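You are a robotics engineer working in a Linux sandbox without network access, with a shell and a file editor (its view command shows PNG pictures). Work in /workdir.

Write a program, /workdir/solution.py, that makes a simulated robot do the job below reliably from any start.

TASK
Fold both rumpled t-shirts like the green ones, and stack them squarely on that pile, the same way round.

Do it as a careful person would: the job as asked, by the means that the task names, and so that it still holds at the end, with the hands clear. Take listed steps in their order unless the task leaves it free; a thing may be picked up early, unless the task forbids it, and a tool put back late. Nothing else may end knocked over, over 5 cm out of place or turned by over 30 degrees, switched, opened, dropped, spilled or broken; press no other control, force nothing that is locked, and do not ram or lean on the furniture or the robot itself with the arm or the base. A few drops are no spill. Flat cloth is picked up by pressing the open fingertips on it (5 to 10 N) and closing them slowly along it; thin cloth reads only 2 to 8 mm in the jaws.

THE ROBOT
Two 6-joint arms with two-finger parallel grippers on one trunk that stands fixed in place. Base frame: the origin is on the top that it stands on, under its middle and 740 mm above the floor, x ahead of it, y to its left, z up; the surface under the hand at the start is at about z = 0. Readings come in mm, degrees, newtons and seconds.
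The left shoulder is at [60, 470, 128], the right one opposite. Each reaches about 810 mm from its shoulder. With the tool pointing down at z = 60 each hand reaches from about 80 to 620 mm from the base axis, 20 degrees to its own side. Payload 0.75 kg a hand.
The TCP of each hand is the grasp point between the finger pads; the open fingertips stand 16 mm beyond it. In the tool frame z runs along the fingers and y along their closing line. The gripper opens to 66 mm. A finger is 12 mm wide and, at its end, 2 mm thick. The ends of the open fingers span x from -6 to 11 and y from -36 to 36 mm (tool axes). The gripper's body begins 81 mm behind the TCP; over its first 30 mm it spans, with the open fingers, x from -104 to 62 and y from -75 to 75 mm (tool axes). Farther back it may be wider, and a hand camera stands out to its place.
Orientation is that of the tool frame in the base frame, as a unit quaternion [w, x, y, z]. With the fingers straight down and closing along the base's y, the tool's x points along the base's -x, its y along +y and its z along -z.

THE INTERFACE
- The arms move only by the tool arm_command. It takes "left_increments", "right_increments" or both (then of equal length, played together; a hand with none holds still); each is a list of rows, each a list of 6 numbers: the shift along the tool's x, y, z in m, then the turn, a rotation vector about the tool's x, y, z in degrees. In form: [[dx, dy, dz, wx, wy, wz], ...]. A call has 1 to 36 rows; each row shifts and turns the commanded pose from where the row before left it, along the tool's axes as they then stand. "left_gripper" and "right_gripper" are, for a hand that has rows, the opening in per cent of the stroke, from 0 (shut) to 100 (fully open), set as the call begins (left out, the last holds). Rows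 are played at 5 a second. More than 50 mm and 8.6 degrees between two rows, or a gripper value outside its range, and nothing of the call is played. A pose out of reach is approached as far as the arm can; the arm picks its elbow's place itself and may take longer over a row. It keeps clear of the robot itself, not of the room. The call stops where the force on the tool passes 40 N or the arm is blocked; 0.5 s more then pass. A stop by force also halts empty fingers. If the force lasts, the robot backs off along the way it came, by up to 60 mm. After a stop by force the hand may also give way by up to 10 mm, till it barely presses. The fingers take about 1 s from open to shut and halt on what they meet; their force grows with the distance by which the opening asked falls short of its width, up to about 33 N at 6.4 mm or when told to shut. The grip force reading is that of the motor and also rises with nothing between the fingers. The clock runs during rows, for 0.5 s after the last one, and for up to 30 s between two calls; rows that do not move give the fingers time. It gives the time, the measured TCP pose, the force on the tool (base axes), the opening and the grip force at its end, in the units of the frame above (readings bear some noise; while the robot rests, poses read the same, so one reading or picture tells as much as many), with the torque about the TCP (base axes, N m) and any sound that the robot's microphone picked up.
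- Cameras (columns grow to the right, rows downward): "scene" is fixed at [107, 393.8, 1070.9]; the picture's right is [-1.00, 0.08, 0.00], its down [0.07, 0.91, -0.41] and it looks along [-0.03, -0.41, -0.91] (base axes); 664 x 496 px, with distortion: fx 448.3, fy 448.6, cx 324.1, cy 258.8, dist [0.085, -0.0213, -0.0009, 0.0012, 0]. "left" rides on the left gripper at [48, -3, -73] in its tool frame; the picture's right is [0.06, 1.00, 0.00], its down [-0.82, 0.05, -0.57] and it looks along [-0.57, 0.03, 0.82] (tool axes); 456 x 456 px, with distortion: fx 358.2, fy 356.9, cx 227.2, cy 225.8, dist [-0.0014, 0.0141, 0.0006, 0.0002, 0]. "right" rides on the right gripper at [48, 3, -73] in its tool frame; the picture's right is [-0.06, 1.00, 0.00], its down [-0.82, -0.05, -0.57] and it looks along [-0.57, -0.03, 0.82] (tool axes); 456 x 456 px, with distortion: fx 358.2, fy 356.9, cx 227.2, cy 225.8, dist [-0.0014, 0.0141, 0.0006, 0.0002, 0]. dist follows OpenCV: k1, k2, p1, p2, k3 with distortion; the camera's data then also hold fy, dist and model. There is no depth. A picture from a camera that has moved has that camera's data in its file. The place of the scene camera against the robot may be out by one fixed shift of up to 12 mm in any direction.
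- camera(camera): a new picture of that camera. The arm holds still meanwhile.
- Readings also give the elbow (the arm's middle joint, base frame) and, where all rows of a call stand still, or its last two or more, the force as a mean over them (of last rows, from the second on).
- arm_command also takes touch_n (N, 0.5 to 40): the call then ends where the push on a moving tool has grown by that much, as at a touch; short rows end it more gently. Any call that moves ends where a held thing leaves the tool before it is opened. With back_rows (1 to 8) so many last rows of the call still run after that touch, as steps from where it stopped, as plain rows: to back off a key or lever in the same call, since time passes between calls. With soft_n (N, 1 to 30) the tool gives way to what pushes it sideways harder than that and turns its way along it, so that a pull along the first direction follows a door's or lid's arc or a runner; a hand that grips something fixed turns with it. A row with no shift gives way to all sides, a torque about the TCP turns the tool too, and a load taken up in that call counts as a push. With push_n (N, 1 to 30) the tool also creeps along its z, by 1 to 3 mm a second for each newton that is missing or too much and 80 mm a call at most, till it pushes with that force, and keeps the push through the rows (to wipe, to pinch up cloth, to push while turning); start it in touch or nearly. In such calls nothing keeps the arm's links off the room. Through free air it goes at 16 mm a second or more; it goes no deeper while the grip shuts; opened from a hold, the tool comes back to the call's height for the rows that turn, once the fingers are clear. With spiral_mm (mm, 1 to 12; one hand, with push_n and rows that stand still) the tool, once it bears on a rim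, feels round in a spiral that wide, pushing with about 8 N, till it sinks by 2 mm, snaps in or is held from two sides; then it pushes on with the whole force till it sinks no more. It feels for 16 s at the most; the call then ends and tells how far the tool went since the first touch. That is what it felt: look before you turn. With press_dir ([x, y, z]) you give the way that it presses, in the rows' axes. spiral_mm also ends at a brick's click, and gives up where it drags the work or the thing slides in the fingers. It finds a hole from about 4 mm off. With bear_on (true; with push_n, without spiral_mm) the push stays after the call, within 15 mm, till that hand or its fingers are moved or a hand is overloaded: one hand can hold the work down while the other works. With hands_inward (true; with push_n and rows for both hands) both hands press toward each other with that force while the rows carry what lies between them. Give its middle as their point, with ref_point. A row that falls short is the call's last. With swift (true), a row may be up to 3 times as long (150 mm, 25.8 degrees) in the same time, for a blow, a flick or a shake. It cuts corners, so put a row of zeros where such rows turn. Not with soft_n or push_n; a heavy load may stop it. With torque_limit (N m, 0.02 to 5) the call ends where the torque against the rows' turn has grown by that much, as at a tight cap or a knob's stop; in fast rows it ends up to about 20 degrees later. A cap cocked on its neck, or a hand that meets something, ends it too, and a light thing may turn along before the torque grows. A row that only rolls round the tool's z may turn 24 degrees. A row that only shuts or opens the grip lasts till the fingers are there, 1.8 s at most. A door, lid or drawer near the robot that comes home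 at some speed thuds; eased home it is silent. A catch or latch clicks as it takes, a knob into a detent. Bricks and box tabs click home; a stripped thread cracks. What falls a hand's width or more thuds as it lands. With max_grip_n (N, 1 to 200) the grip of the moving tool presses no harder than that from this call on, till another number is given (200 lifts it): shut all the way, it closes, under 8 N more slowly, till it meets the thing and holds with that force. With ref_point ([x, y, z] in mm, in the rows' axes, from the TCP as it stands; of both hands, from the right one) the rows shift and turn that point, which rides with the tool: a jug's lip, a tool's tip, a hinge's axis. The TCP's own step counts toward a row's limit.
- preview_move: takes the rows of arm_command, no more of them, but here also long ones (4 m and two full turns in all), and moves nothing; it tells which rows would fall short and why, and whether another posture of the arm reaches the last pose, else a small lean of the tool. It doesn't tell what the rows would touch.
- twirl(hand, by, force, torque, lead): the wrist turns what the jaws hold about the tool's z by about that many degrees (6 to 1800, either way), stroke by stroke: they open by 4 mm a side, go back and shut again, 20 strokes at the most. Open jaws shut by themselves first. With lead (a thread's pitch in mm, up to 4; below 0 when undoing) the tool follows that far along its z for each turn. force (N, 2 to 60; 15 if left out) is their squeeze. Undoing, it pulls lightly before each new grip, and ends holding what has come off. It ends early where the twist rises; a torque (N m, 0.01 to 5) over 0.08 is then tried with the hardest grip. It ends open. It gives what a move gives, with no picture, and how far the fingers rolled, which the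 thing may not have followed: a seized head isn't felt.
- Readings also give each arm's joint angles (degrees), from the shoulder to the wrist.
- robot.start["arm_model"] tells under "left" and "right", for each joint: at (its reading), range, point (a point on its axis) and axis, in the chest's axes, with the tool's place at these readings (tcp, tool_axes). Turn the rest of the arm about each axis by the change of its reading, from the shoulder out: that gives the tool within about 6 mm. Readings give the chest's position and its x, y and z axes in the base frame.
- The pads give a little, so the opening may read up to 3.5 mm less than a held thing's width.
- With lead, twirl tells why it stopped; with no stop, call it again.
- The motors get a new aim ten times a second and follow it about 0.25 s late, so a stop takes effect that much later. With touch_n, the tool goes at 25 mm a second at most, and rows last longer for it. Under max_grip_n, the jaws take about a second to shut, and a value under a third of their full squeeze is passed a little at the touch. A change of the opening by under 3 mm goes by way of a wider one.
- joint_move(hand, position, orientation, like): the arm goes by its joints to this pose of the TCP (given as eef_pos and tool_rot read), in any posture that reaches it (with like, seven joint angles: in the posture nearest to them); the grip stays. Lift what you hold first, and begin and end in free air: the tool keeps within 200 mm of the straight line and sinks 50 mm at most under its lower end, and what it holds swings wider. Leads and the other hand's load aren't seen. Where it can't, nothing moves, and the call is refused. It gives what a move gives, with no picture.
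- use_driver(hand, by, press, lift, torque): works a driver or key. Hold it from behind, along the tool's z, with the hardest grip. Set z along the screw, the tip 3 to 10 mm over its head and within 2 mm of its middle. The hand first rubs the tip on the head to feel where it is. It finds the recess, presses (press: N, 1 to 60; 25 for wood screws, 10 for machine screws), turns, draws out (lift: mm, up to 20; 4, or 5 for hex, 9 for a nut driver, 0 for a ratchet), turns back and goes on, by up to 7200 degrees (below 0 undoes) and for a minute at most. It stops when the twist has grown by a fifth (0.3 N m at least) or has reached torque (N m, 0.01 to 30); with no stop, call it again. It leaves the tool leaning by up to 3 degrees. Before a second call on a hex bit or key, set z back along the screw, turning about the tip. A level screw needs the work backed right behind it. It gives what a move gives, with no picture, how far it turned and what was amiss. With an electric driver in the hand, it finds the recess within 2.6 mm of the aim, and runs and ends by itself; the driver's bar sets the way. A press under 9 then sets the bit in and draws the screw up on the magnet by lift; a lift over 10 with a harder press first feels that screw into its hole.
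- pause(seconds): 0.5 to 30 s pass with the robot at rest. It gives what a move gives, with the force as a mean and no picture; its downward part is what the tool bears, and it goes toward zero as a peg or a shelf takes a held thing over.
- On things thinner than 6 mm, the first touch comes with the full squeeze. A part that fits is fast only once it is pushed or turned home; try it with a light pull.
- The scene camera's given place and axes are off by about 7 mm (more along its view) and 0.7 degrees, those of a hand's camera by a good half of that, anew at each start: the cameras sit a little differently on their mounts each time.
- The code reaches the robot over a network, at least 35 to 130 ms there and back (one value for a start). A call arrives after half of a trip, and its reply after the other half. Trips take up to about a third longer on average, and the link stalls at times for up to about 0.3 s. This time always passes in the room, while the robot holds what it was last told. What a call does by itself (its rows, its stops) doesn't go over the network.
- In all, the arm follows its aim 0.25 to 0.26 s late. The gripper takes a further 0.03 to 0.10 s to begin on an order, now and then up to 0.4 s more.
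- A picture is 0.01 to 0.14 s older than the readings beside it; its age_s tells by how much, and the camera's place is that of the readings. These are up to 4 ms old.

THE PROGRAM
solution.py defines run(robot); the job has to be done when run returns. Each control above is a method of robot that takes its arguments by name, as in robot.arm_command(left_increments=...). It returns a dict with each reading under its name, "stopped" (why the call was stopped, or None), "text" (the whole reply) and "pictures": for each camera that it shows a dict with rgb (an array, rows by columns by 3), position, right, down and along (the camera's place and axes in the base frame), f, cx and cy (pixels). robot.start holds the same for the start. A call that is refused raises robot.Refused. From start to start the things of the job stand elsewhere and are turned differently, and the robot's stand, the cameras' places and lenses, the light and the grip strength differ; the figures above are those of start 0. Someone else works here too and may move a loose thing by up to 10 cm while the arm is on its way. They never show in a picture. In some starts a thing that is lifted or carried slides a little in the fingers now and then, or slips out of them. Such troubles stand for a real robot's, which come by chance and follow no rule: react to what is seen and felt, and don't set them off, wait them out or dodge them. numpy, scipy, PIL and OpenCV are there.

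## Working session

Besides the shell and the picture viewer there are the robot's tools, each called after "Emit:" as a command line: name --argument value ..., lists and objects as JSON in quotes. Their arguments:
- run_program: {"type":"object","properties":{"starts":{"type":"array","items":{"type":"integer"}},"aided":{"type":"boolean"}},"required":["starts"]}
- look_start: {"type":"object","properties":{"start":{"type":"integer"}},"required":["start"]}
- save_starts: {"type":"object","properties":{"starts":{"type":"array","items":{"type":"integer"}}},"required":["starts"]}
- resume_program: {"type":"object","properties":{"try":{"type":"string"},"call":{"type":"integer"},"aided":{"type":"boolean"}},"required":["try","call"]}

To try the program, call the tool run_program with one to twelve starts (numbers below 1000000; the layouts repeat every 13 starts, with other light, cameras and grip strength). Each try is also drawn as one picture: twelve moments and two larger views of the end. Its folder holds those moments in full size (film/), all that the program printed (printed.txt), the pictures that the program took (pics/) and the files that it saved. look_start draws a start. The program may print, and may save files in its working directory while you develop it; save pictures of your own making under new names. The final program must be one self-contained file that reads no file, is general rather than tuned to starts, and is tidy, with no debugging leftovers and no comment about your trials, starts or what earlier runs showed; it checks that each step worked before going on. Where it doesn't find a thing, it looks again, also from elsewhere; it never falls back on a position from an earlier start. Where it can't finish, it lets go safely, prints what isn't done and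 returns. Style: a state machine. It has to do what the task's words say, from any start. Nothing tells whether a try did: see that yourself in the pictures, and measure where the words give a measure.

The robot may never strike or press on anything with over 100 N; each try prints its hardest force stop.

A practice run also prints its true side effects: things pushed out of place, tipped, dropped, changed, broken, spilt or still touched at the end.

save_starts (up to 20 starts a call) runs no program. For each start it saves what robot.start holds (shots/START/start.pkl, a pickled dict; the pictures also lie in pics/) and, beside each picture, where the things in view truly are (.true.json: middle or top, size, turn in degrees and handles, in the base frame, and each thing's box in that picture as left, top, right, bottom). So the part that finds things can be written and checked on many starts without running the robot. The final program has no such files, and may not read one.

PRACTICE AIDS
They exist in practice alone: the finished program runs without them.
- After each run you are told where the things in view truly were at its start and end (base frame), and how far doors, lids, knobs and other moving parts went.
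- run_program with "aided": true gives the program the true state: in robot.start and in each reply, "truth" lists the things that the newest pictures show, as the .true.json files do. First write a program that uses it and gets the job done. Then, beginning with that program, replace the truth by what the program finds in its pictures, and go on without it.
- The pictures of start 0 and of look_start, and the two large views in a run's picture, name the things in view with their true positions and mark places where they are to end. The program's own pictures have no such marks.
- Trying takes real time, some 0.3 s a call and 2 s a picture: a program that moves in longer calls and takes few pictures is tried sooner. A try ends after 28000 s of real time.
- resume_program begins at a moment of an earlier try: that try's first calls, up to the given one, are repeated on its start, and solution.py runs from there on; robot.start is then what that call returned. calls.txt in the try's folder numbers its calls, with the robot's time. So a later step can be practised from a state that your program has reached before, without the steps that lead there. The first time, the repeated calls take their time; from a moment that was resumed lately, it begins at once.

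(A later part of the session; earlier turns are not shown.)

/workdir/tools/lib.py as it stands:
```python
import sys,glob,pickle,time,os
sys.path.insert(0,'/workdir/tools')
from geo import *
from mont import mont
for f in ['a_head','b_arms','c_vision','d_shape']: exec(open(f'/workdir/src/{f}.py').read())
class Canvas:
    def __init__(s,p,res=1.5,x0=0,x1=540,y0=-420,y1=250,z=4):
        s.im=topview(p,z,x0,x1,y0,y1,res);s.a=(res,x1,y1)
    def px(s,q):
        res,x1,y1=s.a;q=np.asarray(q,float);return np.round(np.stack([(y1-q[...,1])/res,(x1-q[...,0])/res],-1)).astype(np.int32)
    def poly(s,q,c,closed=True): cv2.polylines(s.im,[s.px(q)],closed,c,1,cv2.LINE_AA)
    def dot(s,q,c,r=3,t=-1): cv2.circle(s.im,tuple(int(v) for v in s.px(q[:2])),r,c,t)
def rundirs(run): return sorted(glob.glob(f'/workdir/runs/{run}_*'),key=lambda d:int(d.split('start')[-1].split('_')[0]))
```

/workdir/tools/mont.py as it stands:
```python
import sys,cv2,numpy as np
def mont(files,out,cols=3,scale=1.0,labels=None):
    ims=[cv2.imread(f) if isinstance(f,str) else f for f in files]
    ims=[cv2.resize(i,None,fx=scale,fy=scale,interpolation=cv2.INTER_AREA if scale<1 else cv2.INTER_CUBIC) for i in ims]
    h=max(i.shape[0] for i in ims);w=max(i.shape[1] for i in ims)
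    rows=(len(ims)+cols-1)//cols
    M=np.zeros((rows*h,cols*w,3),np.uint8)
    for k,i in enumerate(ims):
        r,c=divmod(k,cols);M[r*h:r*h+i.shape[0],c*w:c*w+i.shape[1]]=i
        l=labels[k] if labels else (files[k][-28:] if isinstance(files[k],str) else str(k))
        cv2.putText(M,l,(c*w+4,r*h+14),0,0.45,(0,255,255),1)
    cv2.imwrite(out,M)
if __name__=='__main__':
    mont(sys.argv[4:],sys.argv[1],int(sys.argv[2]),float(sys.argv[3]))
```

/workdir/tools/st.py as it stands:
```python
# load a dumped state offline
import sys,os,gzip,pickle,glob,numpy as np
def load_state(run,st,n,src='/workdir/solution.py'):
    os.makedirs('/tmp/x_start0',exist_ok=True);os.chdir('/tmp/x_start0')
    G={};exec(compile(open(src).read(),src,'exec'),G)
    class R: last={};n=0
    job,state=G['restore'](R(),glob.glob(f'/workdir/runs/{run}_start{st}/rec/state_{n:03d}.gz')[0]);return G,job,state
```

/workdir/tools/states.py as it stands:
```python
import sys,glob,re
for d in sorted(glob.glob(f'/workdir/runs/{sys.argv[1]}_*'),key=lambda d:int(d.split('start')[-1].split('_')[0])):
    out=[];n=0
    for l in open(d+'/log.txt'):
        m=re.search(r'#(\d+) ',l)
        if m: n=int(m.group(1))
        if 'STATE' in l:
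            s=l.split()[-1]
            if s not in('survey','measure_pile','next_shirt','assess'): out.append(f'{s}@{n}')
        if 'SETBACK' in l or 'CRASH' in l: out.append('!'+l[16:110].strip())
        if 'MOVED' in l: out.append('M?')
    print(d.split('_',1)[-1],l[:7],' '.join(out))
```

```bash
cd /workdir; python tools/states.py 022; grep -h "SETBACK" runs/022_*/log.txt | sed 's/.*SETBACK//' | sort | uniq -c; grep "\] packet\|\] stacked" runs/022_*/log.txt | sed 's/runs.022_start//;s/.log.txt:\[ *[0-9]*\]//'
```

```text
start84 [ 5196] make_room@16 unfurl@22 open_out@44 open_out@60 spread@76 open_out@95 spread@111 fold_side@130 fold_side@147 swing_strip@165 fold_in_half@177 check_pile@196 aim_at_pile@198 stack@202 unfurl@204 open_out@238 spread@254 fold_side@273 fold_side@290 swing_strip@308 fold_in_half@319 check_pile@338 aim_at_pile@340 stack@344 check_stack@379 make_room@382 unfurl@386 open_out@420 spread@436 open_out@436 spread@452 fold_side@471 fold_side@488 swing_strip@506 fold_in_half@516 check_pile@535 aim_at_pile@537 stack@541 check_stack@577 finish@580
start85 [ 5364] make_room@16 make_room@28 make_room@40 unfurl@43 open_out@76 spread@93 fold_side@112 fold_side@129 swing_strip@147 fold_in_half@158 check_pile@177 aim_at_pile@179 stack@183 check_stack@218 unfurl@227 open_out@266 open_out@282 open_out@298 spread@315 fold_side@334 fold_side@351 !Setback('the first side did not stay folded') recover@353 open_out@358 open_out@376 unfurl@376 !Missed('the shirt has been moved') recover@378 open_out@383 unfurl@383 open_out@427 open_out@443 spread@460 fold_side@479 fold_side@496 swing_strip@514 fold_in_half@524 check_pile@544 aim_at_pile@546 finish@550
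start86 [ 5448] make_room@14 make_room@26 unfurl@30 open_out@64 spread@80 unfurl@101 !Missed('the shirt has been moved') recover@103 unfurl@112 !Missed('the shirt has been moved') recover@114 unfurl@121 !Missed('the shirt has been moved') recover@123 unfurl@128 open_out@174 !Blocked('stopped in row 11 (right hand): the force on the tool passed its limit at 40 N (the r recover@182 unfurl@188 spread@221 open_out@240 !Missed('a hand caught no cloth') recover@249 open_out@254 open_out@270 spread@286 fold_side@305 fold_side@322 swing_strip@340 fold_in_half@350 check_pile@369 aim_at_pile@371 stack@375 check_stack@410 unfurl@419 open_out@459 open_out@475 spread@491 fold_side@510 finish@527
start87 [ 5215] make_room@14 unfurl@17 open_out@50 spread@66 !Missed('a hand caught no cloth') recover@75 spread@80 open_out@99 spread@115 fold_side@134 fold_side@151 swing_strip@170 fold_in_half@182 check_pile@201 aim_at_pile@203 stack@207 check_stack@242 unfurl@251 open_out@289 open_out@306 open_out@322 open_out@338 spread@354 open_out@373 unfurl@373 open_out@395 open_out@411 spread@428 fold_side@447 fold_side@464 swing_strip@482 fold_in_half@492 finish@511
start88 [ 5495] make_room@14 make_room@26 unfurl@30 open_out@74 open_out@90 open_out@106 spread@122 open_out@141 spread@157 fold_side@176 fold_side@193 swing_strip@211 fold_in_half@223 check_pile@242 aim_at_pile@244 stack@248 check_stack@283 make_room@286 unfurl@288 open_out@321 spread@337 open_out@356 open_out@372 spread@388 open_out@388 spread@404 fold_side@423 fold_side@440 swing_strip@458 fold_in_half@468 !Missed('a hand caught no cloth') recover@481 fold_in_half@484 check_pile@503 aim_at_pile@505 stack@509 check_stack@544 finish@547
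start89 [ 4090] make_room@14 make_room@25 unfurl@28 spread@61 fold_side@81 fold_side@98 swing_strip@116 fold_in_half@128 check_pile@147 aim_at_pile@149 stack@153 check_stack@188 make_room@193 unfurl@195 open_out@229 open_out@246 spread@263 fold_side@282 fold_side@299 swing_strip@317 fold_in_half@329 check_pile@348 aim_at_pile@350 stack@354 check_stack@389 finish@392
start90 [ 5657] make_room@16 unfurl@19 open_out@53 spread@69 fold_side@88 fold_side@105 swing_strip@123 fold_in_half@133 check_pile@152 aim_at_pile@154 stack@158 check_stack@193 make_room@196 unfurl@198 open_out@220 open_out@237 spread@253 fold_side@272 fold_side@289 swing_strip@307 fold_in_half@319 check_pile@338 aim_at_pile@340 stack@344 check_stack@379 unfurl@386 check_pile@419 open_out@425 open_out@441 spread@457 fold_side@477 fold_side@494 swing_strip@512 fold_in_half@524 check_pile@543 aim_at_pile@545 stack@549 check_stack@584 finish@589
start91 [ 5333] make_room@14 make_room@27 unfurl@30 open_out@63 open_out@80 spread@96 fold_side@115 fold_side@132 swing_strip@150 fold_in_half@160 check_pile@179 aim_at_pile@181 stack@185 check_stack@220 unfurl@229 unfurl@271 open_out@305 open_out@321 spread@337 fold_side@356 fold_side@373 swing_strip@392 fold_in_half@403 check_pile@422 aim_at_pile@424 stack@428 check_stack@463 unfurl@470 open_out@509 finish@524
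start92 [ 4972] make_room@16 make_room@29 unfurl@32 open_out@66 open_out@82 spread@98 open_out@117 !Setback('the cloth slipped from the right hand') recover@127 unfurl@134 !Missed('a hand caught no cloth') recover@142 unfurl@147 !Missed('a hand caught no cloth') recover@155 unfurl@160 open_out@193 open_out@209 spread@225 fold_side@244 fold_side@261 swing_strip@280 fold_in_half@292 check_pile@311 aim_at_pile@313 stack@317 check_stack@352 make_room@355 unfurl@357 open_out@390 open_out@407 spread@423 fold_side@442 fold_side@459 swing_strip@477 fold_in_half@489 check_pile@508 aim_at_pile@510 stack@514 check_stack@549 finish@552
start93 [ 4850] make_room@16 make_room@28 unfurl@31 open_out@65 spread@81 fold_side@100 fold_side@117 swing_strip@135 fold_in_half@146 !Missed('a hand caught no cloth') recover@159 fold_in_half@162 check_pile@181 aim_at_pile@183 stack@187 check_stack@222 make_room@225 unfurl@227 open_out@261 open_out@278 !Blocked('stopped in row 4 (right hand): the held thing left the tool; the commanded pose is no recover@286 open_out@291 spread@307 open_out@326 spread@342 fold_side@361 fold_side@378 swing_strip@396 fold_in_half@407 !Missed('a hand caught no cloth') recover@420 fold_in_half@423 check_pile@442 aim_at_pile@444 stack@448 check_stack@483 finish@486
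start94 [ 4295] make_room@14 unfurl@17 open_out@50 open_out@66 spread@82 open_out@101 spread@117 fold_side@136 fold_side@153 swing_strip@171 fold_in_half@183 check_pile@202 aim_at_pile@204 stack@208 check_stack@243 make_room@246 unfurl@248 open_out@281 open_out@297 spread@313 fold_side@332 fold_side@349 swing_strip@367 fold_in_half@377 check_pile@396 aim_at_pile@398 stack@402 check_stack@437 finish@440
start95 [ 4195] make_room@14 make_room@26 unfurl@29 open_out@63 open_out@79 spread@95 fold_side@114 fold_side@131 swing_strip@149 fold_in_half@160 check_pile@179 aim_at_pile@181 stack@185 check_stack@220 make_room@225 unfurl@227 open_out@260 open_out@277 spread@293 fold_side@312 fold_side@329 swing_strip@347 fold_in_half@359 check_pile@378 aim_at_pile@380 stack@384 check_stack@419 finish@422
      1  Blocked('stopped in row 11 (right hand): the force on the tool passed its limit at 40 N (the readings are from after the stop); the commanded pose is now the measured one')
      1  Blocked('stopped in row 4 (right hand): the held thing left the tool; the commanded pose is now the measured one')
      7  Missed('a hand caught no cloth')
      4  Missed('the shirt has been moved')
      1  Setback('the cloth slipped from the right hand')
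      1  Setback('the first side did not stay folded')
84 packet [259.1, -90.5] -166.88 [182.6, 168.2] 4.08 0.98 is not smooth
84 packet [249.8, -94.5] -165.82 [187.8, 173.4] 3.83 0.99 None
84 stacked [-4.6, 1.8] 1.54 [179.0, 177.8] 6.98 0.98 [[]] None
84 packet [258.7, -97.6] -162.84 [181.1, 181.7] 5.97 0.98 None
84 stacked [-7.1, 2.1] -1.3 [174.9, 188.1] 8.36 0.97 [[]] None
85 packet [273.8, -67.2] -162.13 [181.3, 178.5] 8.93 0.96 None
85 stacked [-7.3, 8.3] 5.76 [178.0, 193.0] 13.89 0.95 [[]] is not the size of the green ones
86 packet [281.5, -93.0] -171.37 [189.4, 173.8] 5.68 0.97 None
86 stacked [1.6, 5.2] -4.76 [173.9, 191.4] 6.46 0.95 [[]] is not the size of the green ones
87 packet [271.8, -71.1] -165.54 [180.1, 185.8] 9.47 0.98 None
87 stacked [0.7, 12.0] -0.68 [173.9, 197.9] 10.1 0.96 [[]] does not lie squarely on the pile
88 packet [265.6, -96.5] -164.25 [183.0, 166.8] 4.16 0.98 None
88 stacked [4.1, 7.3] -4.9 [184.2, 174.6] 3.05 0.98 [[]] None
88 packet [273.2, -88.1] -162.93 [182.3, 171.8] 6.11 0.98 None
88 stacked [3.2, -2.5] -5.87 [175.2, 179.3] 3.87 0.97 [[]] None
89 packet [273.1, -98.2] -167.37 [180.7, 176.3] 3.39 0.99 None
89 stacked [2.6, 11.7] -3.54 [181.6, 182.9] 3.66 0.98 [[]] None
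89 packet [273.0, -96.1] -163.94 [183.6, 176.7] 6.13 0.98 None
89 stacked [-8.4, 2.5] 2.15 [178.8, 181.8] 5.42 0.98 [[]] None
90 packet [251.2, -127.5] -160.57 [182.8, 170.4] 5.2 0.98 None
90 stacked [-0.6, 0.1] -2.64 [172.5, 175.6] 4.55 0.97 [[]] None
90 packet [237.6, -138.0] -156.96 [188.5, 162.3] 4.04 0.99 None
90 stacked [-7.4, -16.0] 3.88 [162.1, 165.6] 4.32 0.97 [[]] is not the size of the green ones
90 packet [255.5, -148.1] -159.5 [189.0, 169.1] 4.87 0.98 None
90 stacked [-7.5, -12.5] 5.77 [169.3, 176.2] 5.35 0.97 [[]] does not lie squarely on the pile
91 packet [256.6, -80.3] -161.74 [175.2, 168.0] 9.03 0.97 None
91 stacked [-1.2, 4.9] 0.78 [169.8, 176.6] 6.91 0.96 [[]] is not smooth
91 packet [255.5, -88.6] -159.5 [185.0, 181.5] 4.42 0.97 None
91 stacked [-3.0, 1.9] 6.0 [184.5, 191.7] 11.97 0.94 [[]] is not the size of the green ones
92 packet [246.0, -109.9] -159.46 [181.1, 163.6] 3.58 0.99 None
92 stacked [0.7, 3.7] -2.2 [177.5, 173.4] 6.98 0.98 [[]] None
92 packet [232.4, -101.7] -160.52 [180.9, 164.7] 5.46 0.98 None
92 stacked [-7.0, -2.3] 1.37 [179.8, 170.2] 3.45 0.98 [[]] None
93 packet [259.0, -88.1] -166.64 [177.2, 163.9] 3.78 0.97 None
93 stacked [3.9, 1.9] -1.0 [178.2, 167.3] 7.23 0.95 [[]] None
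93 packet [255.4, -101.9] -170.05 [179.8, 181.3] 6.2 0.97 None
93 stacked [2.9, -0.2] -2.13 [180.4, 187.7] 4.87 0.96 [[]] None
94 packet [256.6, -101.7] -161.45 [187.7, 174.5] 4.45 0.98 None
94 stacked [0.4, 10.7] -4.48 [182.2, 187.4] 4.98 0.97 [[]] None
94 packet [266.0, -88.3] -161.84 [177.7, 163.9] 6.35 0.98 None
94 stacked [-2.8, 0.9] -0.2 [174.6, 165.1] 7.69 0.96 [[]] None
95 packet [285.8, -132.5] -166.34 [179.8, 174.3] 4.54 0.97 None
95 stacked [-10.6, -1.6] -0.11 [178.6, 171.0] 2.99 0.98 [[]] None
95 packet [272.4, -121.6] -164.27 [181.3, 173.8] 5.03 0.98 None
95 stacked [0.4, -6.4] 2.07 [180.2, 167.0] 11.53 0.97 [[]] None
```

```bash
cd /workdir; python tools/meas.py 022
```

```text
84 382 b block [178. 177.] ptp [195. 186.] lo [-94. -90.] hi [99. 93.] fill 0.87 ang 1 out 6 print 4048 [-16.  -9.] | true [361, 292, 57] top 86 neck [277, 295, 48] hemx 277 269 open 0.26 None
84 580 y block [173. 187.] ptp [193. 198.] lo [-96. -96.] hi [ 95. 100.] fill 0.85 ang -1 out 7 print 5084 [-4.  3.] | true [363, 294, 81] top 108 neck [283, 291, 50] hemx 332 280 open 0.26 None
85 221 b block [177. 192.] ptp [195. 212.] lo [ -98. -102.] hi [ 99. 106.] fill 0.81 ang 6 out 14 print 3740 [-10.   2.] | true [364, 291, 57] top 85 neck [275, 272, 49] hemx 284 294 open 0.27 is not the size of the
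86 413 b block [173. 190.] ptp [186. 203.] lo [-96. -93.] hi [ 96. 105.] fill 0.85 ang -5 out 7 print 3820 [-13.  -9.] | true [356, 288, 56] top 86 neck [278, 292, 48] hemx 272 272 open 0.26 is not the size of the
87 247 b block [173. 197.] ptp [186. 210.] lo [-87. -87.] hi [ 97. 121.] fill 0.86 ang -1 out 10 print 3688 [-12.  10.] | true [355, 283, 56] top 83 neck [283, 275, 43] hemx 285 266 open 0.28 does not lie squarely 
88 286 b block [183. 174.] ptp [198. 180.] lo [-94. -82.] hi [111. 100.] fill 0.89 ang -5 out 3 print 3952 [-5.  9.] | true [352, 290, 54] top 79 neck [261, 296, 45] hemx 266 278 open 0.26 None
88 547 y block [174. 178.] ptp [190. 185.] lo [-93. -93.] hi [100.  94.] fill 0.87 ang -6 out 4 print 4824 [-13.  -2.] | true [353, 298, 78] top 103 neck [267, 310, 66] hemx 268 268 open 0.25 None
89 193 b block [180. 182.] ptp [196. 188.] lo [-92. -83.] hi [103. 107.] fill 0.89 ang -3 out 4 print 3992 [-14.  -5.] | true [353, 284, 55] top 80 neck [263, 298, 48] hemx 270 273 open 0.27 None
89 392 y block [178. 181.] ptp [193. 190.] lo [-98. -93.] hi [94. 95.] fill 0.87 ang 2 out 6 print 5064 [-17. -14.] | true [364, 296, 79] top 108 neck [273, 297, 62] hemx 284 271 open 0.25 None
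90 196 b block [171. 175.] ptp [188. 184.] lo [-89. -92.] hi [98. 90.] fill 0.87 ang -3 out 5 print 4028 [-6. 12.] | true [354, 298, 56] top 80 neck [272, 282, 49] hemx 269 287 open 0.26 None
90 384 y block [161. 165.] ptp [174. 173.] lo [ -90. -103.] hi [83. 70.] fill 0.87 ang 4 out 4 print 4592 [-20.   4.] | true [362, 321, 80] top 111 neck [283, 317, 69] hemx 287 295 open 0.23 is not the size of the
90 589 y block [168. 175.] ptp [186. 182.] lo [ -92. -108.] hi [92. 81.] fill 0.86 ang 6 out 5 print 5020 [-16.   5.] | true [364, 320, 78] top 103 neck [279, 294, 74] hemx 294 284 open 0.25 does not lie squarely 
91 223 b block [169. 175.] ptp [184. 184.] lo [-86. -86.] hi [96. 98.] fill 0.87 ang 1 out 8 print 3348 [ 2. -3.] | true [351, 289, 57] top 93 neck [290, 279, 53] hemx 281 295 open 0.25 is not smooth
91 466 b block [184. 191.] ptp [202. 205.] lo [-100.  -99.] hi [108. 103.] fill 0.83 ang 6 out 11 print 4428 [ -7. -17.] | true [361, 302, 58] top 84 neck [265, 300, 42] hemx 308 292 open 0.28 is not the size of the
92 355 b block [177. 172.] ptp [193. 180.] lo [-89. -86.] hi [101.  92.] fill 0.88 ang -2 out 5 print 3892 [-16.   1.] | true [355, 295, 55] top 78 neck [268, 294, 48] hemx 262 273 open 0.26 None
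92 552 y block [179. 169.] ptp [195. 176.] lo [-100.  -89.] hi [95. 84.] fill 0.88 ang 1 out 4 print 4764 [-14.   1.] | true [362, 302, 79] top 107 neck [274, 295, 58] hemx 296 281 open 0.25 None
93 225 b block [177. 166.] ptp [193. 178.] lo [-87. -86.] hi [104.  89.] fill 0.84 ang -1 out 8 print 3556 [ -8. -14.] | true [352, 293, 56] top 84 neck [270, 299, 48] hemx 288 271 open 0.24 None
93 486 y block [180. 187.] ptp [192. 195.] lo [-90. -95.] hi [103.  98.] fill 0.88 ang -2 out 5 print 4756 [ -7. -14.] | true [357, 293, 79] top 108 neck [264, 318, 65] hemx 296 271 open 0.27 None
94 246 b block [182. 186.] ptp [194. 195.] lo [-94. -88.] hi [ 97. 108.] fill 0.88 ang -5 out 5 print 4268 [-20. -11.] | true [357, 284, 55] top 82 neck [270, 295, 48] hemx 258 268 open 0.27 None
94 440 y block [173. 165.] ptp [182. 175.] lo [-91. -83.] hi [89. 90.] fill 0.89 ang -0 out 8 print 4936 [ -6. -13.] | true [357, 291, 78] top 108 neck [276, 302, 68] hemx 278 268 open 0.24 None
95 225 b block [178. 170.] ptp [188. 175.] lo [-101.  -88.] hi [85. 85.] fill 0.91 ang -0 out 3 print 4160 [-12.  -7.] | true [368, 294, 58] top 88 neck [279, 293, 44] hemx 292 293 open 0.26 None
95 422 y block [179. 166.] ptp [196. 182.] lo [-91. -97.] hi [107.  83.] fill 0.83 ang 2 out 10 print 4848 [-10.  -8.] | true [354, 298, 81] top 109 neck [268, 302, 53] hemx 279 284 open 0.25 None
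```

View /workdir/pics/m1.png

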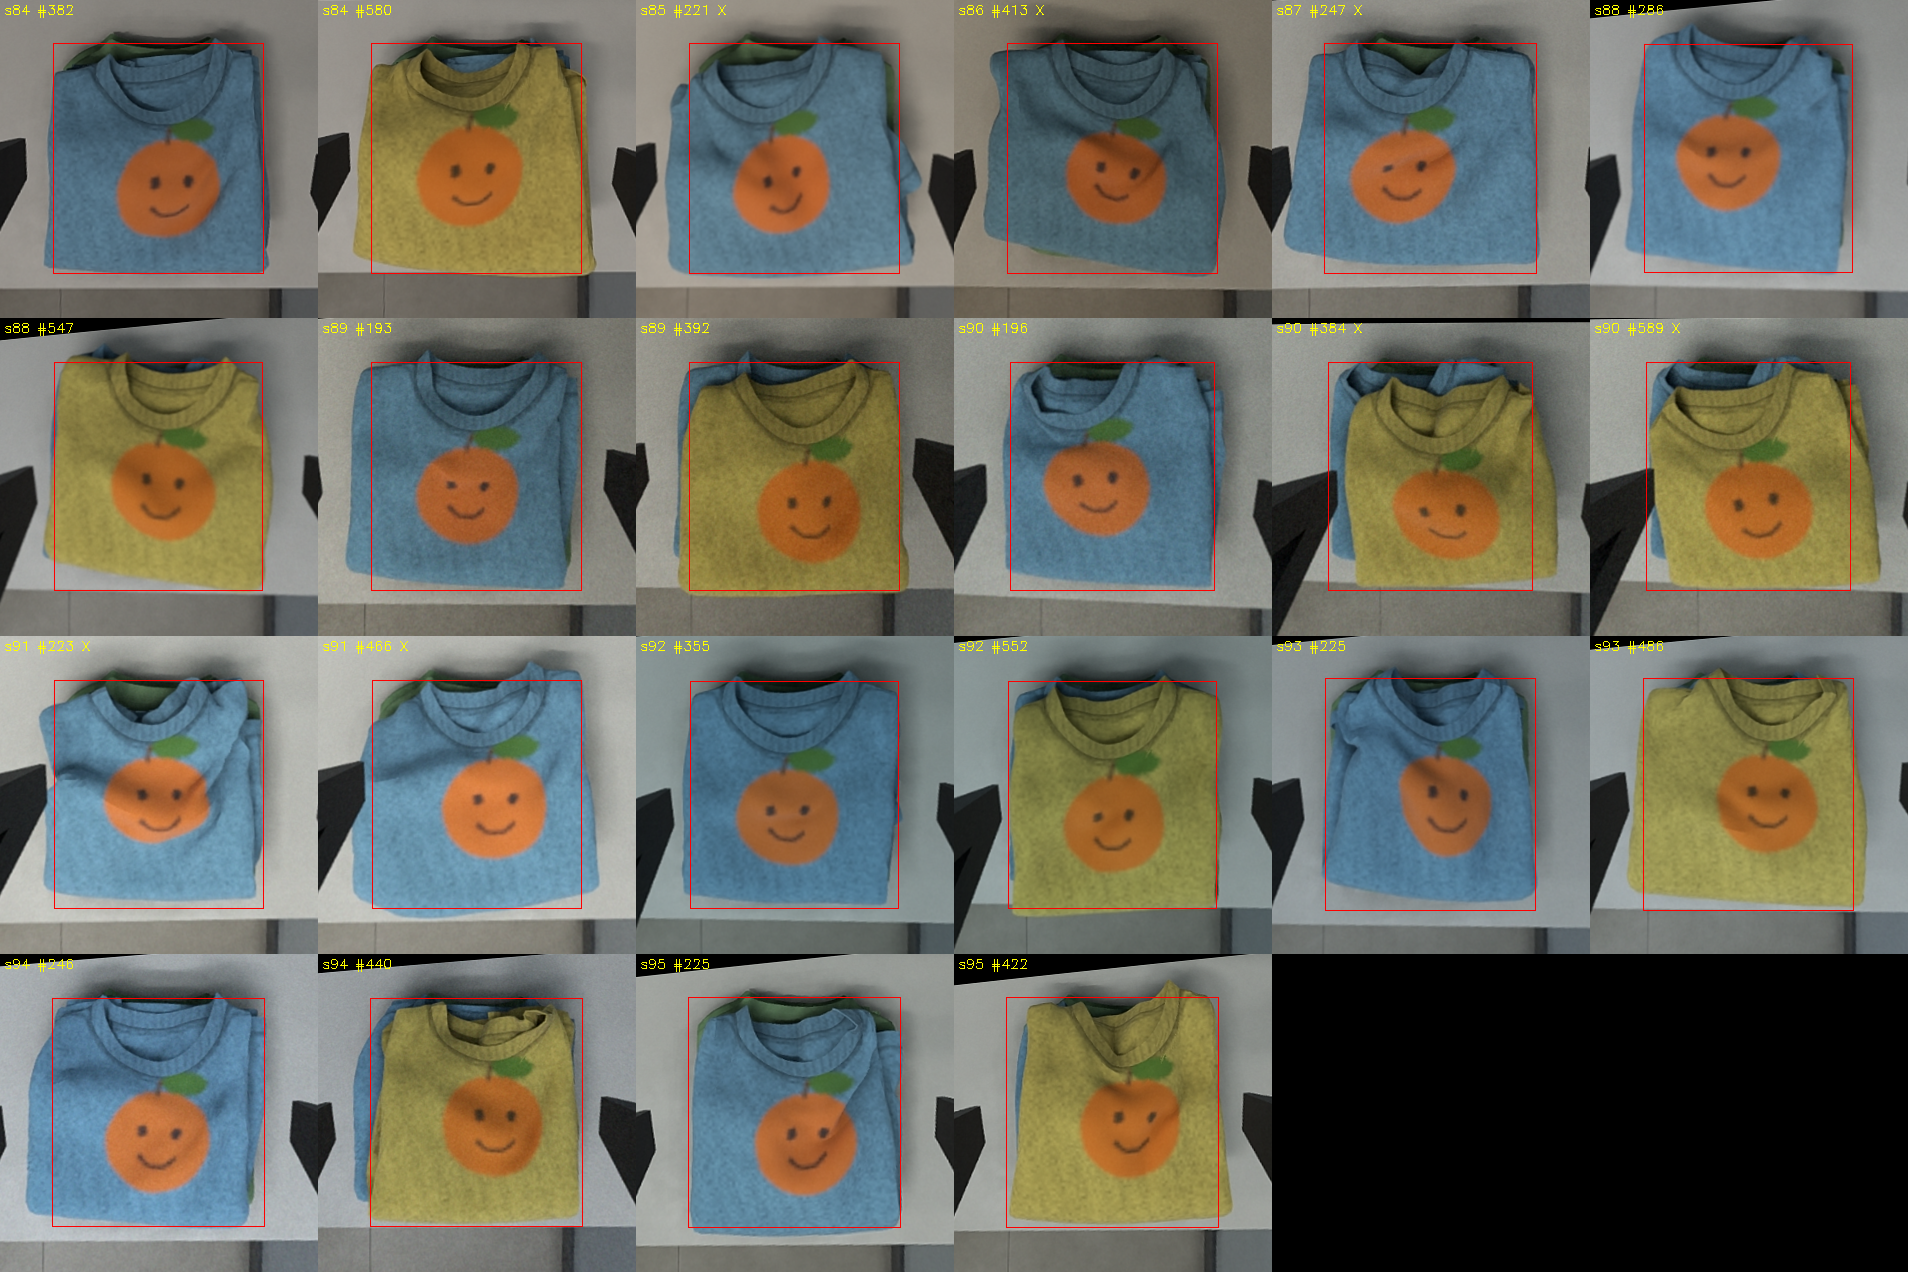

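```bash
cd /workdir; grep "\] aim\|\] stacked\|pile again\|\] pile \|bites" runs/022_start{90,89,95,88}/log.txt | sed 's/runs.022_start//;s/.log.txt:\[ *[0-9]*\]//' | cut -c1-150; python tools/sym.py 022
```

```text
90 pile [349.2, 313.4] -176.94 [186.5, 167.6] top 36.56 off [3.6, -21.5] near [367.4, 313.8] map [357.1, 278.2] [-18.2, 0.5]
90 pile again [-1.5, 1.0] [186.5, 168.2] True
90 aim left [3.6, -21.5] [3.6, -23.5] 1.0 [263.7, 396.7, 79.4, 3.1, 0.6, -0.0]
90 aim right [3.6, -21.5] [-2.4, -33.5] 0.99 [275.4, 217.4, 58.6, 3.6, 43.4, -0.8]
90 bites {'left': np.float64(34.0), 'right': np.float64(34.0)}
90 stacked [-0.6, 0.1] -2.64 [172.5, 175.6] 4.55 0.97 [[]] None
90 pile again [0.5, 0.4] [172.3, 175.9] True
90 aim left [3.6, -23.5] [5.6, -19.5] 0.99 [265.1, 392.3, 100.5, 3.4, 1.0, 0.3]
90 aim right [-2.4, -33.5] [3.6, -19.5] 1.0 [269.2, 202.0, 81.8, 3.4, 41.3, -0.8]
90 bites {'left': np.float64(35.65664882736223), 'right': np.float64(34.0)}
90 stacked [-7.4, -16.0] 3.88 [162.1, 165.6] 4.32 0.97 [[]] is not the size of the green ones
90 pile again [-1.6, 1.3] [176.4, 174.9] True
90 pile again [-1.3, 0.3] [176.2, 175.3] True
90 aim left [5.6, -19.5] [5.6, -19.5] 0.99 [267.5, 393.6, 91.3, 3.2, 0.7, 0.0]
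90 aim right [3.6, -19.5] [3.6, -23.5] 0.99 [272.9, 221.3, 84.5, 3.6, 45.9, -1.1]
90 bites {'left': np.float64(34.0), 'right': np.float64(40.56640303223351)}
90 stacked [-7.5, -12.5] 5.77 [169.3, 176.2] 5.35 0.97 [[]] does not lie squarely on the pile
89 pile [350.1, 296.2] 179.14 [187.3, 172.5] top 35.85 off [4.7, 2.0] near [367.9, 298.7] map [380.2, 300.6] [-17.8, -2.8]
89 pile again [-0.8, 0.6] [187.7, 172.6] True
89 aim left [4.7, 2.0] [2.7, -4.0] 0.99 [265.5, 383.6, 76.9, -0.5, 0.8, 0.1]
89 aim right [4.7, 2.0] [2.7, -8.0] 0.99 [265.3, 200.9, 59.7, -0.4, 39.0, -1.4]
89 bites {'left': np.float64(34.0), 'right': np.float64(35.2076036608544)}
89 stacked [2.6, 11.7] -3.54 [181.6, 182.9] 3.66 0.98 [[]] None
89 pile again [0.8, -0.1] [181.5, 183.0] True
89 aim left [2.7, -4.0] [2.7, -2.0] 0.98 [268.0, 377.4, 96.2, -0.3, 0.7, 0.1]
89 aim right [2.7, -8.0] [6.7, -0.0] 0.99 [264.9, 191.5, 82.6, -0.2, 37.9, -1.0]
89 bites {'left': np.float64(34.0), 'right': np.float64(37.16903393938895)}
89 stacked [-8.4, 2.5] 2.15 [178.8, 181.8] 5.42 0.98 [[]] None
95 pile [351.6, 291.7] 177.56 [189.0, 173.2] top 35.96 off [-3.0, 13.7] near [369.2, 294.6] map [370.7, 271.5] [-17.4, -3.6]
95 pile again [-1.0, 1.0] [188.5, 173.0] True
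95 aim left [-3.0, 13.7] [-3.0, 9.7] 0.98 [271.9, 388.0, 78.3, -2.3, 0.4, 0.0]
95 aim right [-3.0, 13.7] [3.0, 15.7] 0.99 [267.5, 197.2, 58.8, -1.9, 37.9, -1.2]
95 bites {'left': np.float64(34.0), 'right': np.float64(34.0)}
95 stacked [-10.6, -1.6] -0.11 [178.6, 171.0] 2.99 0.98 [[]] None
95 pile again [-0.1, 0.4] [179.0, 171.0] True
95 aim left [-3.0, 9.7] [-9.0, 7.7] 0.99 [272.4, 383.9, 95.9, -1.7, 0.9, 0.3]
95 aim right [3.0, 15.7] [-1.0, 27.7] 0.98 [276.7, 205.0, 78.6, -2.1, 41.0, -1.2]
95 bites {'left': np.float64(34.271670706440965), 'right': np.float64(34.0)}
95 stacked [0.4, -6.4] 2.07 [180.2, 167.0] 11.53 0.97 [[]] None
88 pile [352.3, 303.1] 178.13 [187.6, 170.7] top 36.36 off [-2.2, -8.5] near [369.6, 303.5] map [377.7, 315.1] [-17.3, -1.0]
88 pile again [-2.4, 1.1] [187.7, 171.3] True
88 aim left [-2.2, -8.5] [-4.2, -10.5] 0.99 [275.0, 395.1, 75.2, -1.5, 1.1, 0.3]
88 aim right [-2.2, -8.5] [-4.2, -28.5] 1.0 [272.1, 214.8, 59.5, -1.3, 41.6, -1.1]
88 bites {'left': np.float64(34.0), 'right': np.float64(34.0)}
88 stacked [4.1, 7.3] -4.9 [184.2, 174.6] 3.05 0.98 [[]] None
88 pile again [0.5, -0.8] [184.3, 175.0] True
88 aim left [-4.2, -10.5] [-6.2, -8.5] 0.99 [266.0, 400.1, 97.1, -1.3, 0.9, 0.6]
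88 aim right [-4.2, -28.5] [-12.2, -22.5] 0.99 [261.4, 193.9, 79.4, -1.6, 36.8, -1.1]
88 bites {'left': np.float64(34.0), 'right': np.float64(34.0)}
88 stacked [3.2, -2.5] -5.87 [175.2, 179.3] 3.87 0.97 [[]] None
84 204 [  8  -5   2  84  89 162 167 170 173   7 172] [1.9 2.2 2.3]
84 346 [  0 -16  11  75  96 164 167 170 170  -3 178] [1.6 1.4 1.2]
84 543 [  7  -5   8  75  98 171 183 181 173   4 189] [1.5 1.3 1.6]
85 185 [ -9  -3  -4  94  86 147 173 183 181   9 193] [2.  2.4 2.5]
86 377 [ -2 -10  12  74  99 163 172 175 173 -11 181] [2.2 2.3 2. ]
87 209 [ -7  -4 -15 107  79 168 182 190 186  12 197] [1.7 1.9 1.7]
88 250 [ -5  -7   0  80  82 162 170 168 162   8 173] [1.4 1.9 2.6]
88 511 [ 15  -8   9  73  93 168 169 167 166  -5 179] [1.2 0.9 1.2]
89 155 [ -1  -4  16  67 102 169 171 172 168   2 181] [1.7 2.1 1.9]
89 356 [  9  -9  12  74  98 159 169 169 173  -7 186] [1.4 1.2 1.6]
90 160 [-11  15  -8  85  67 162 164 158 152  14 177] [1.8 5.2 2.3]
90 346 [  0 -17  -8  88  74 154 154 154 163   6 167] [2.5 1.4 2.2]
90 551 [  3  -9  -4  86  79 155 163 167 165   9 174] [1.7 1.5 1.6]
91 187 [  0  -1  -1  88  86 156 164 172 174   2 178] [3.5 2.5 2.5]
91 430 [ 12  -1   9  82 110 158 168 174 192  -8 187] [1.7 2.1 1.7]
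92 319 [  5  -7   1  83  85 159 163 161 168   5 168] [1.8 1.6 1.8]
92 516 [-11 -11  -9  95  73 160 160 156 168   8 171] [2.1 2.  2.2]
93 189 [ 13   8  19  62 100 162 168 164 162 -11 169] [1.5 2.1 1.9]
93 450 [  8 -16  22  64 109 159 171 171 173 -11 190] [2.  1.7 1.2]
94 210 [ 10  -9  12  72  99 164 167 169 171  -4 180] [1.2 1.2 1.1]
94 404 [  3  -7  12  68  93 158 162 168 160  -4 171] [1.5 1.7 1.6]
95 187 [ -8 -21   4  80  90 160 166 166 170   6 180] [2.3 2.1 2. ]
95 386 [ 13 -30   8  80  97 163 171 171 177   2 180] [1.7 1.  1.6]
d1 d2 strip near far | widths hem..shoulder | print, width
[  3.   -7.    8.   80.   92.5 161.8 167.7 168.9 170.3   2.5 178.7]
[ 8.   8.9  9.5 10.5 11.   5.3  6.2  7.9  8.4  7.5  8. ]
[[ 0.64 -0.14  1.   -0.94  0.89  0.26  0.16  0.06 -0.01 -0.85  0.04]
 [-0.65  0.1  -0.85  0.75 -0.82 -0.11 -0.04 -0.03 -0.14  1.   -0.04]]
```

```bash
cd /workdir; cat tools/ba.py; cat tools/stages.py; cat tools/pk.py
```

```text
# ba.py RUN [only]: packet on table, held on the pile, released (scene camera, rectified)
exec(open('/workdir/tools/lib.py').read())
import re
run=sys.argv[1];only=eval(sys.argv[2]) if len(sys.argv)>2 else None;ims=[];lab=[]
for d in rundirs(run):
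    st=int(d.split('start')[-1].split('_')[0])
    if only and st not in only: continue
    cur=None;pics=[];pend=None;nst=0
    for l in open(d+'/log.txt'):
        if 'STATE' in l:
            cur=l.split()[-1]
            if cur=='stack': pics=[]
            if cur=='check_stack': pend=pics
            if cur=='next_shirt': nst+=1
            if cur=='stack': z=30+27*max(nst,1)
        m=re.search(r'packet \[(\S+), (\S+)\]',l)
        if m: c=float(m.group(1)),float(m.group(2))
        m=re.search(r'#(\d+) pic scene',l)
        if m:
            n=int(m.group(1))
            if cur=='stack': pics.append(n)
            elif pend:
                for k,cc,zz in ((pend[0],c,15),(pend[-1],(350,294),z),(n,(350,294),z)):
                    p=pickle.load(open(f'{d}/rec/{k:03d}_scene.pkl','rb'))['pictures']['scene']
                    ims.append(Canvas(p,res=0.9,x0=cc[0]-140,x1=cc[0]+140,y0=cc[1]-140,y1=cc[1]+140,z=zz).im[:310,:310]);lab.append(f'    s{st} #{k}')
                pend=None
mont(ims,'/workdir/pics/m1.png',6,1,lab)
# stages.py RUN [only] [res]: open, one side, strip, swung strip, towed, packet
exec(open('/workdir/tools/lib.py').read())
import re
run=sys.argv[1];only=eval(sys.argv[2]) if len(sys.argv)>2 else None;ims=[];lab=[]
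for d in rundirs(run):
    st=int(d.split('start')[-1].split('_')[0])
    if only and st not in only: continue
    hist=[]
    for l in open(d+'/log.txt'):
        if 'STATE' in l: hist.append((l.split()[-1],[]))
        m=re.search(r'#(\d+) pic scene',l)
        if m: hist[-1][1].append(int(m.group(1)))
        m=re.search(r'packet \[(\S+), (\S+)\]',l)
        if m and re.search(os.environ.get('PAT','.'),l):
            fs=[h for h in hist if h[0]=='fold_side'][-2:];sw=[h for h in hist if h[0]=='swing_strip'][-1];fh=[h for h in hist if h[0]=='fold_in_half'][-1]
            for k,cc in ((fs[0][1][0],(230,0)),(fs[1][1][0],(230,0)),(sw[1][0],(230,0)),(fh[1][0],(250,-110)),(hist[-1][1][0],(250,-110))):
                p=pickle.load(open(f'{d}/rec/{k:03d}_scene.pkl','rb'))['pictures']['scene']
                ims.append(Canvas(p,res=1.5,x0=cc[0]-240,x1=cc[0]+240,y0=cc[1]-240,y1=cc[1]+240,z=6).im[:319,:319]);lab.append(f'    s{st} #{k}')
mont(ims,'/workdir/pics/m1.png',5,1,lab)
# pk.py RUN STATE 'slice' size [only]: pictures taken within a state, one row per start
exec(open('/workdir/tools/lib.py').read())
import re
run,state,idx,size=sys.argv[1],sys.argv[2],eval(sys.argv[3]),int(sys.argv[4]);only=eval(sys.argv[5]) if len(sys.argv)>5 else None
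C=np.array(eval(os.environ.get('C','300,120,80')),float);R=float(os.environ.get('R',330));ims=[];lab=[]
for d in rundirs(run):
    st=int(d.split('start')[-1].split('_')[0])
    if only and st not in only: continue
    groups=[];on=False
    for l in open(d+'/log.txt'):
        if 'STATE' in l:
            on=l.split()[-1]==state
            if on: groups.append([])
        m=re.search(r'#(\d+) pic (\w+)',l)
        if m and on: groups[-1].append((int(m.group(1)),m.group(2)))
    for g in groups:
        if len(g)<2 and len(idx)>1: continue
        for i in idx:
            if i>=len(g) or -i>len(g): ims.append(np.zeros((size,size,3),np.uint8));lab.append('');continue
            n,cam=g[i];p=pickle.load(open(f'{d}/rec/{n:03d}_{cam}.pkl','rb'))['pictures'][cam];im=p['rgb'][:,:,::-1].copy()
            if cam=='scene':
                c=project(p,C);r=int(R*p['f']/((C-p['position'])@p['along']));im=cv2.getRectSubPix(im,(2*r,2*r),(float(c[0]),float(c[1])))
            ims.append(cv2.resize(im,(size,size),interpolation=cv2.INTER_CUBIC if im.shape[0]<size else cv2.INTER_AREA));lab.append(f's{st} #{n}{cam[0]}')
mont(ims,'/workdir/pics/m1.png',int(os.environ.get('COLS',len(idx))),1,lab)
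```

```bash
cd /workdir; python tools/stages.py 022 '[85,86,87,91,93]'; grep "crease\|other side" runs/022_start{85,86,87,91,93}/log.txt | sed 's/runs.022_start//;s/.log.txt:\[ *[0-9]*\]//' | grep -v "4.0, 7.0"
```

```text
85 other side [-1.4, -4.3, -6.0, -3.8]
85 crease [-9.2, -1.3]
85 other side [5.7, -8.5, -20.8, -41.3]
85 other side [24.3, 6.8, -0.7, -12.4]
85 crease [13.0, -11.8]
86 other side [13.2, 4.1, -4.3, -12.8]
86 crease [10.0, -10.9]
87 other side [16.7, 4.7, 0.9, 1.3]
87 crease [8.6, 1.4]
87 other side [8.4, -3.1, -6.5, -11.8]
87 crease [2.2, -10.2]
91 other side [5.2, 4.2, 3.3, 6.2]
91 crease [-2.7, 9.1]
91 other side [-5.3, -10.8, -10.1, -10.4]
91 crease [-13.4, -7.6]
93 other side [17.0, 5.5, 4.0, 0.3]
93 crease [9.7, 1.9]
93 other side [15.3, -0.0, -9.7, -21.9]
93 crease [12.6, -14.0]
```

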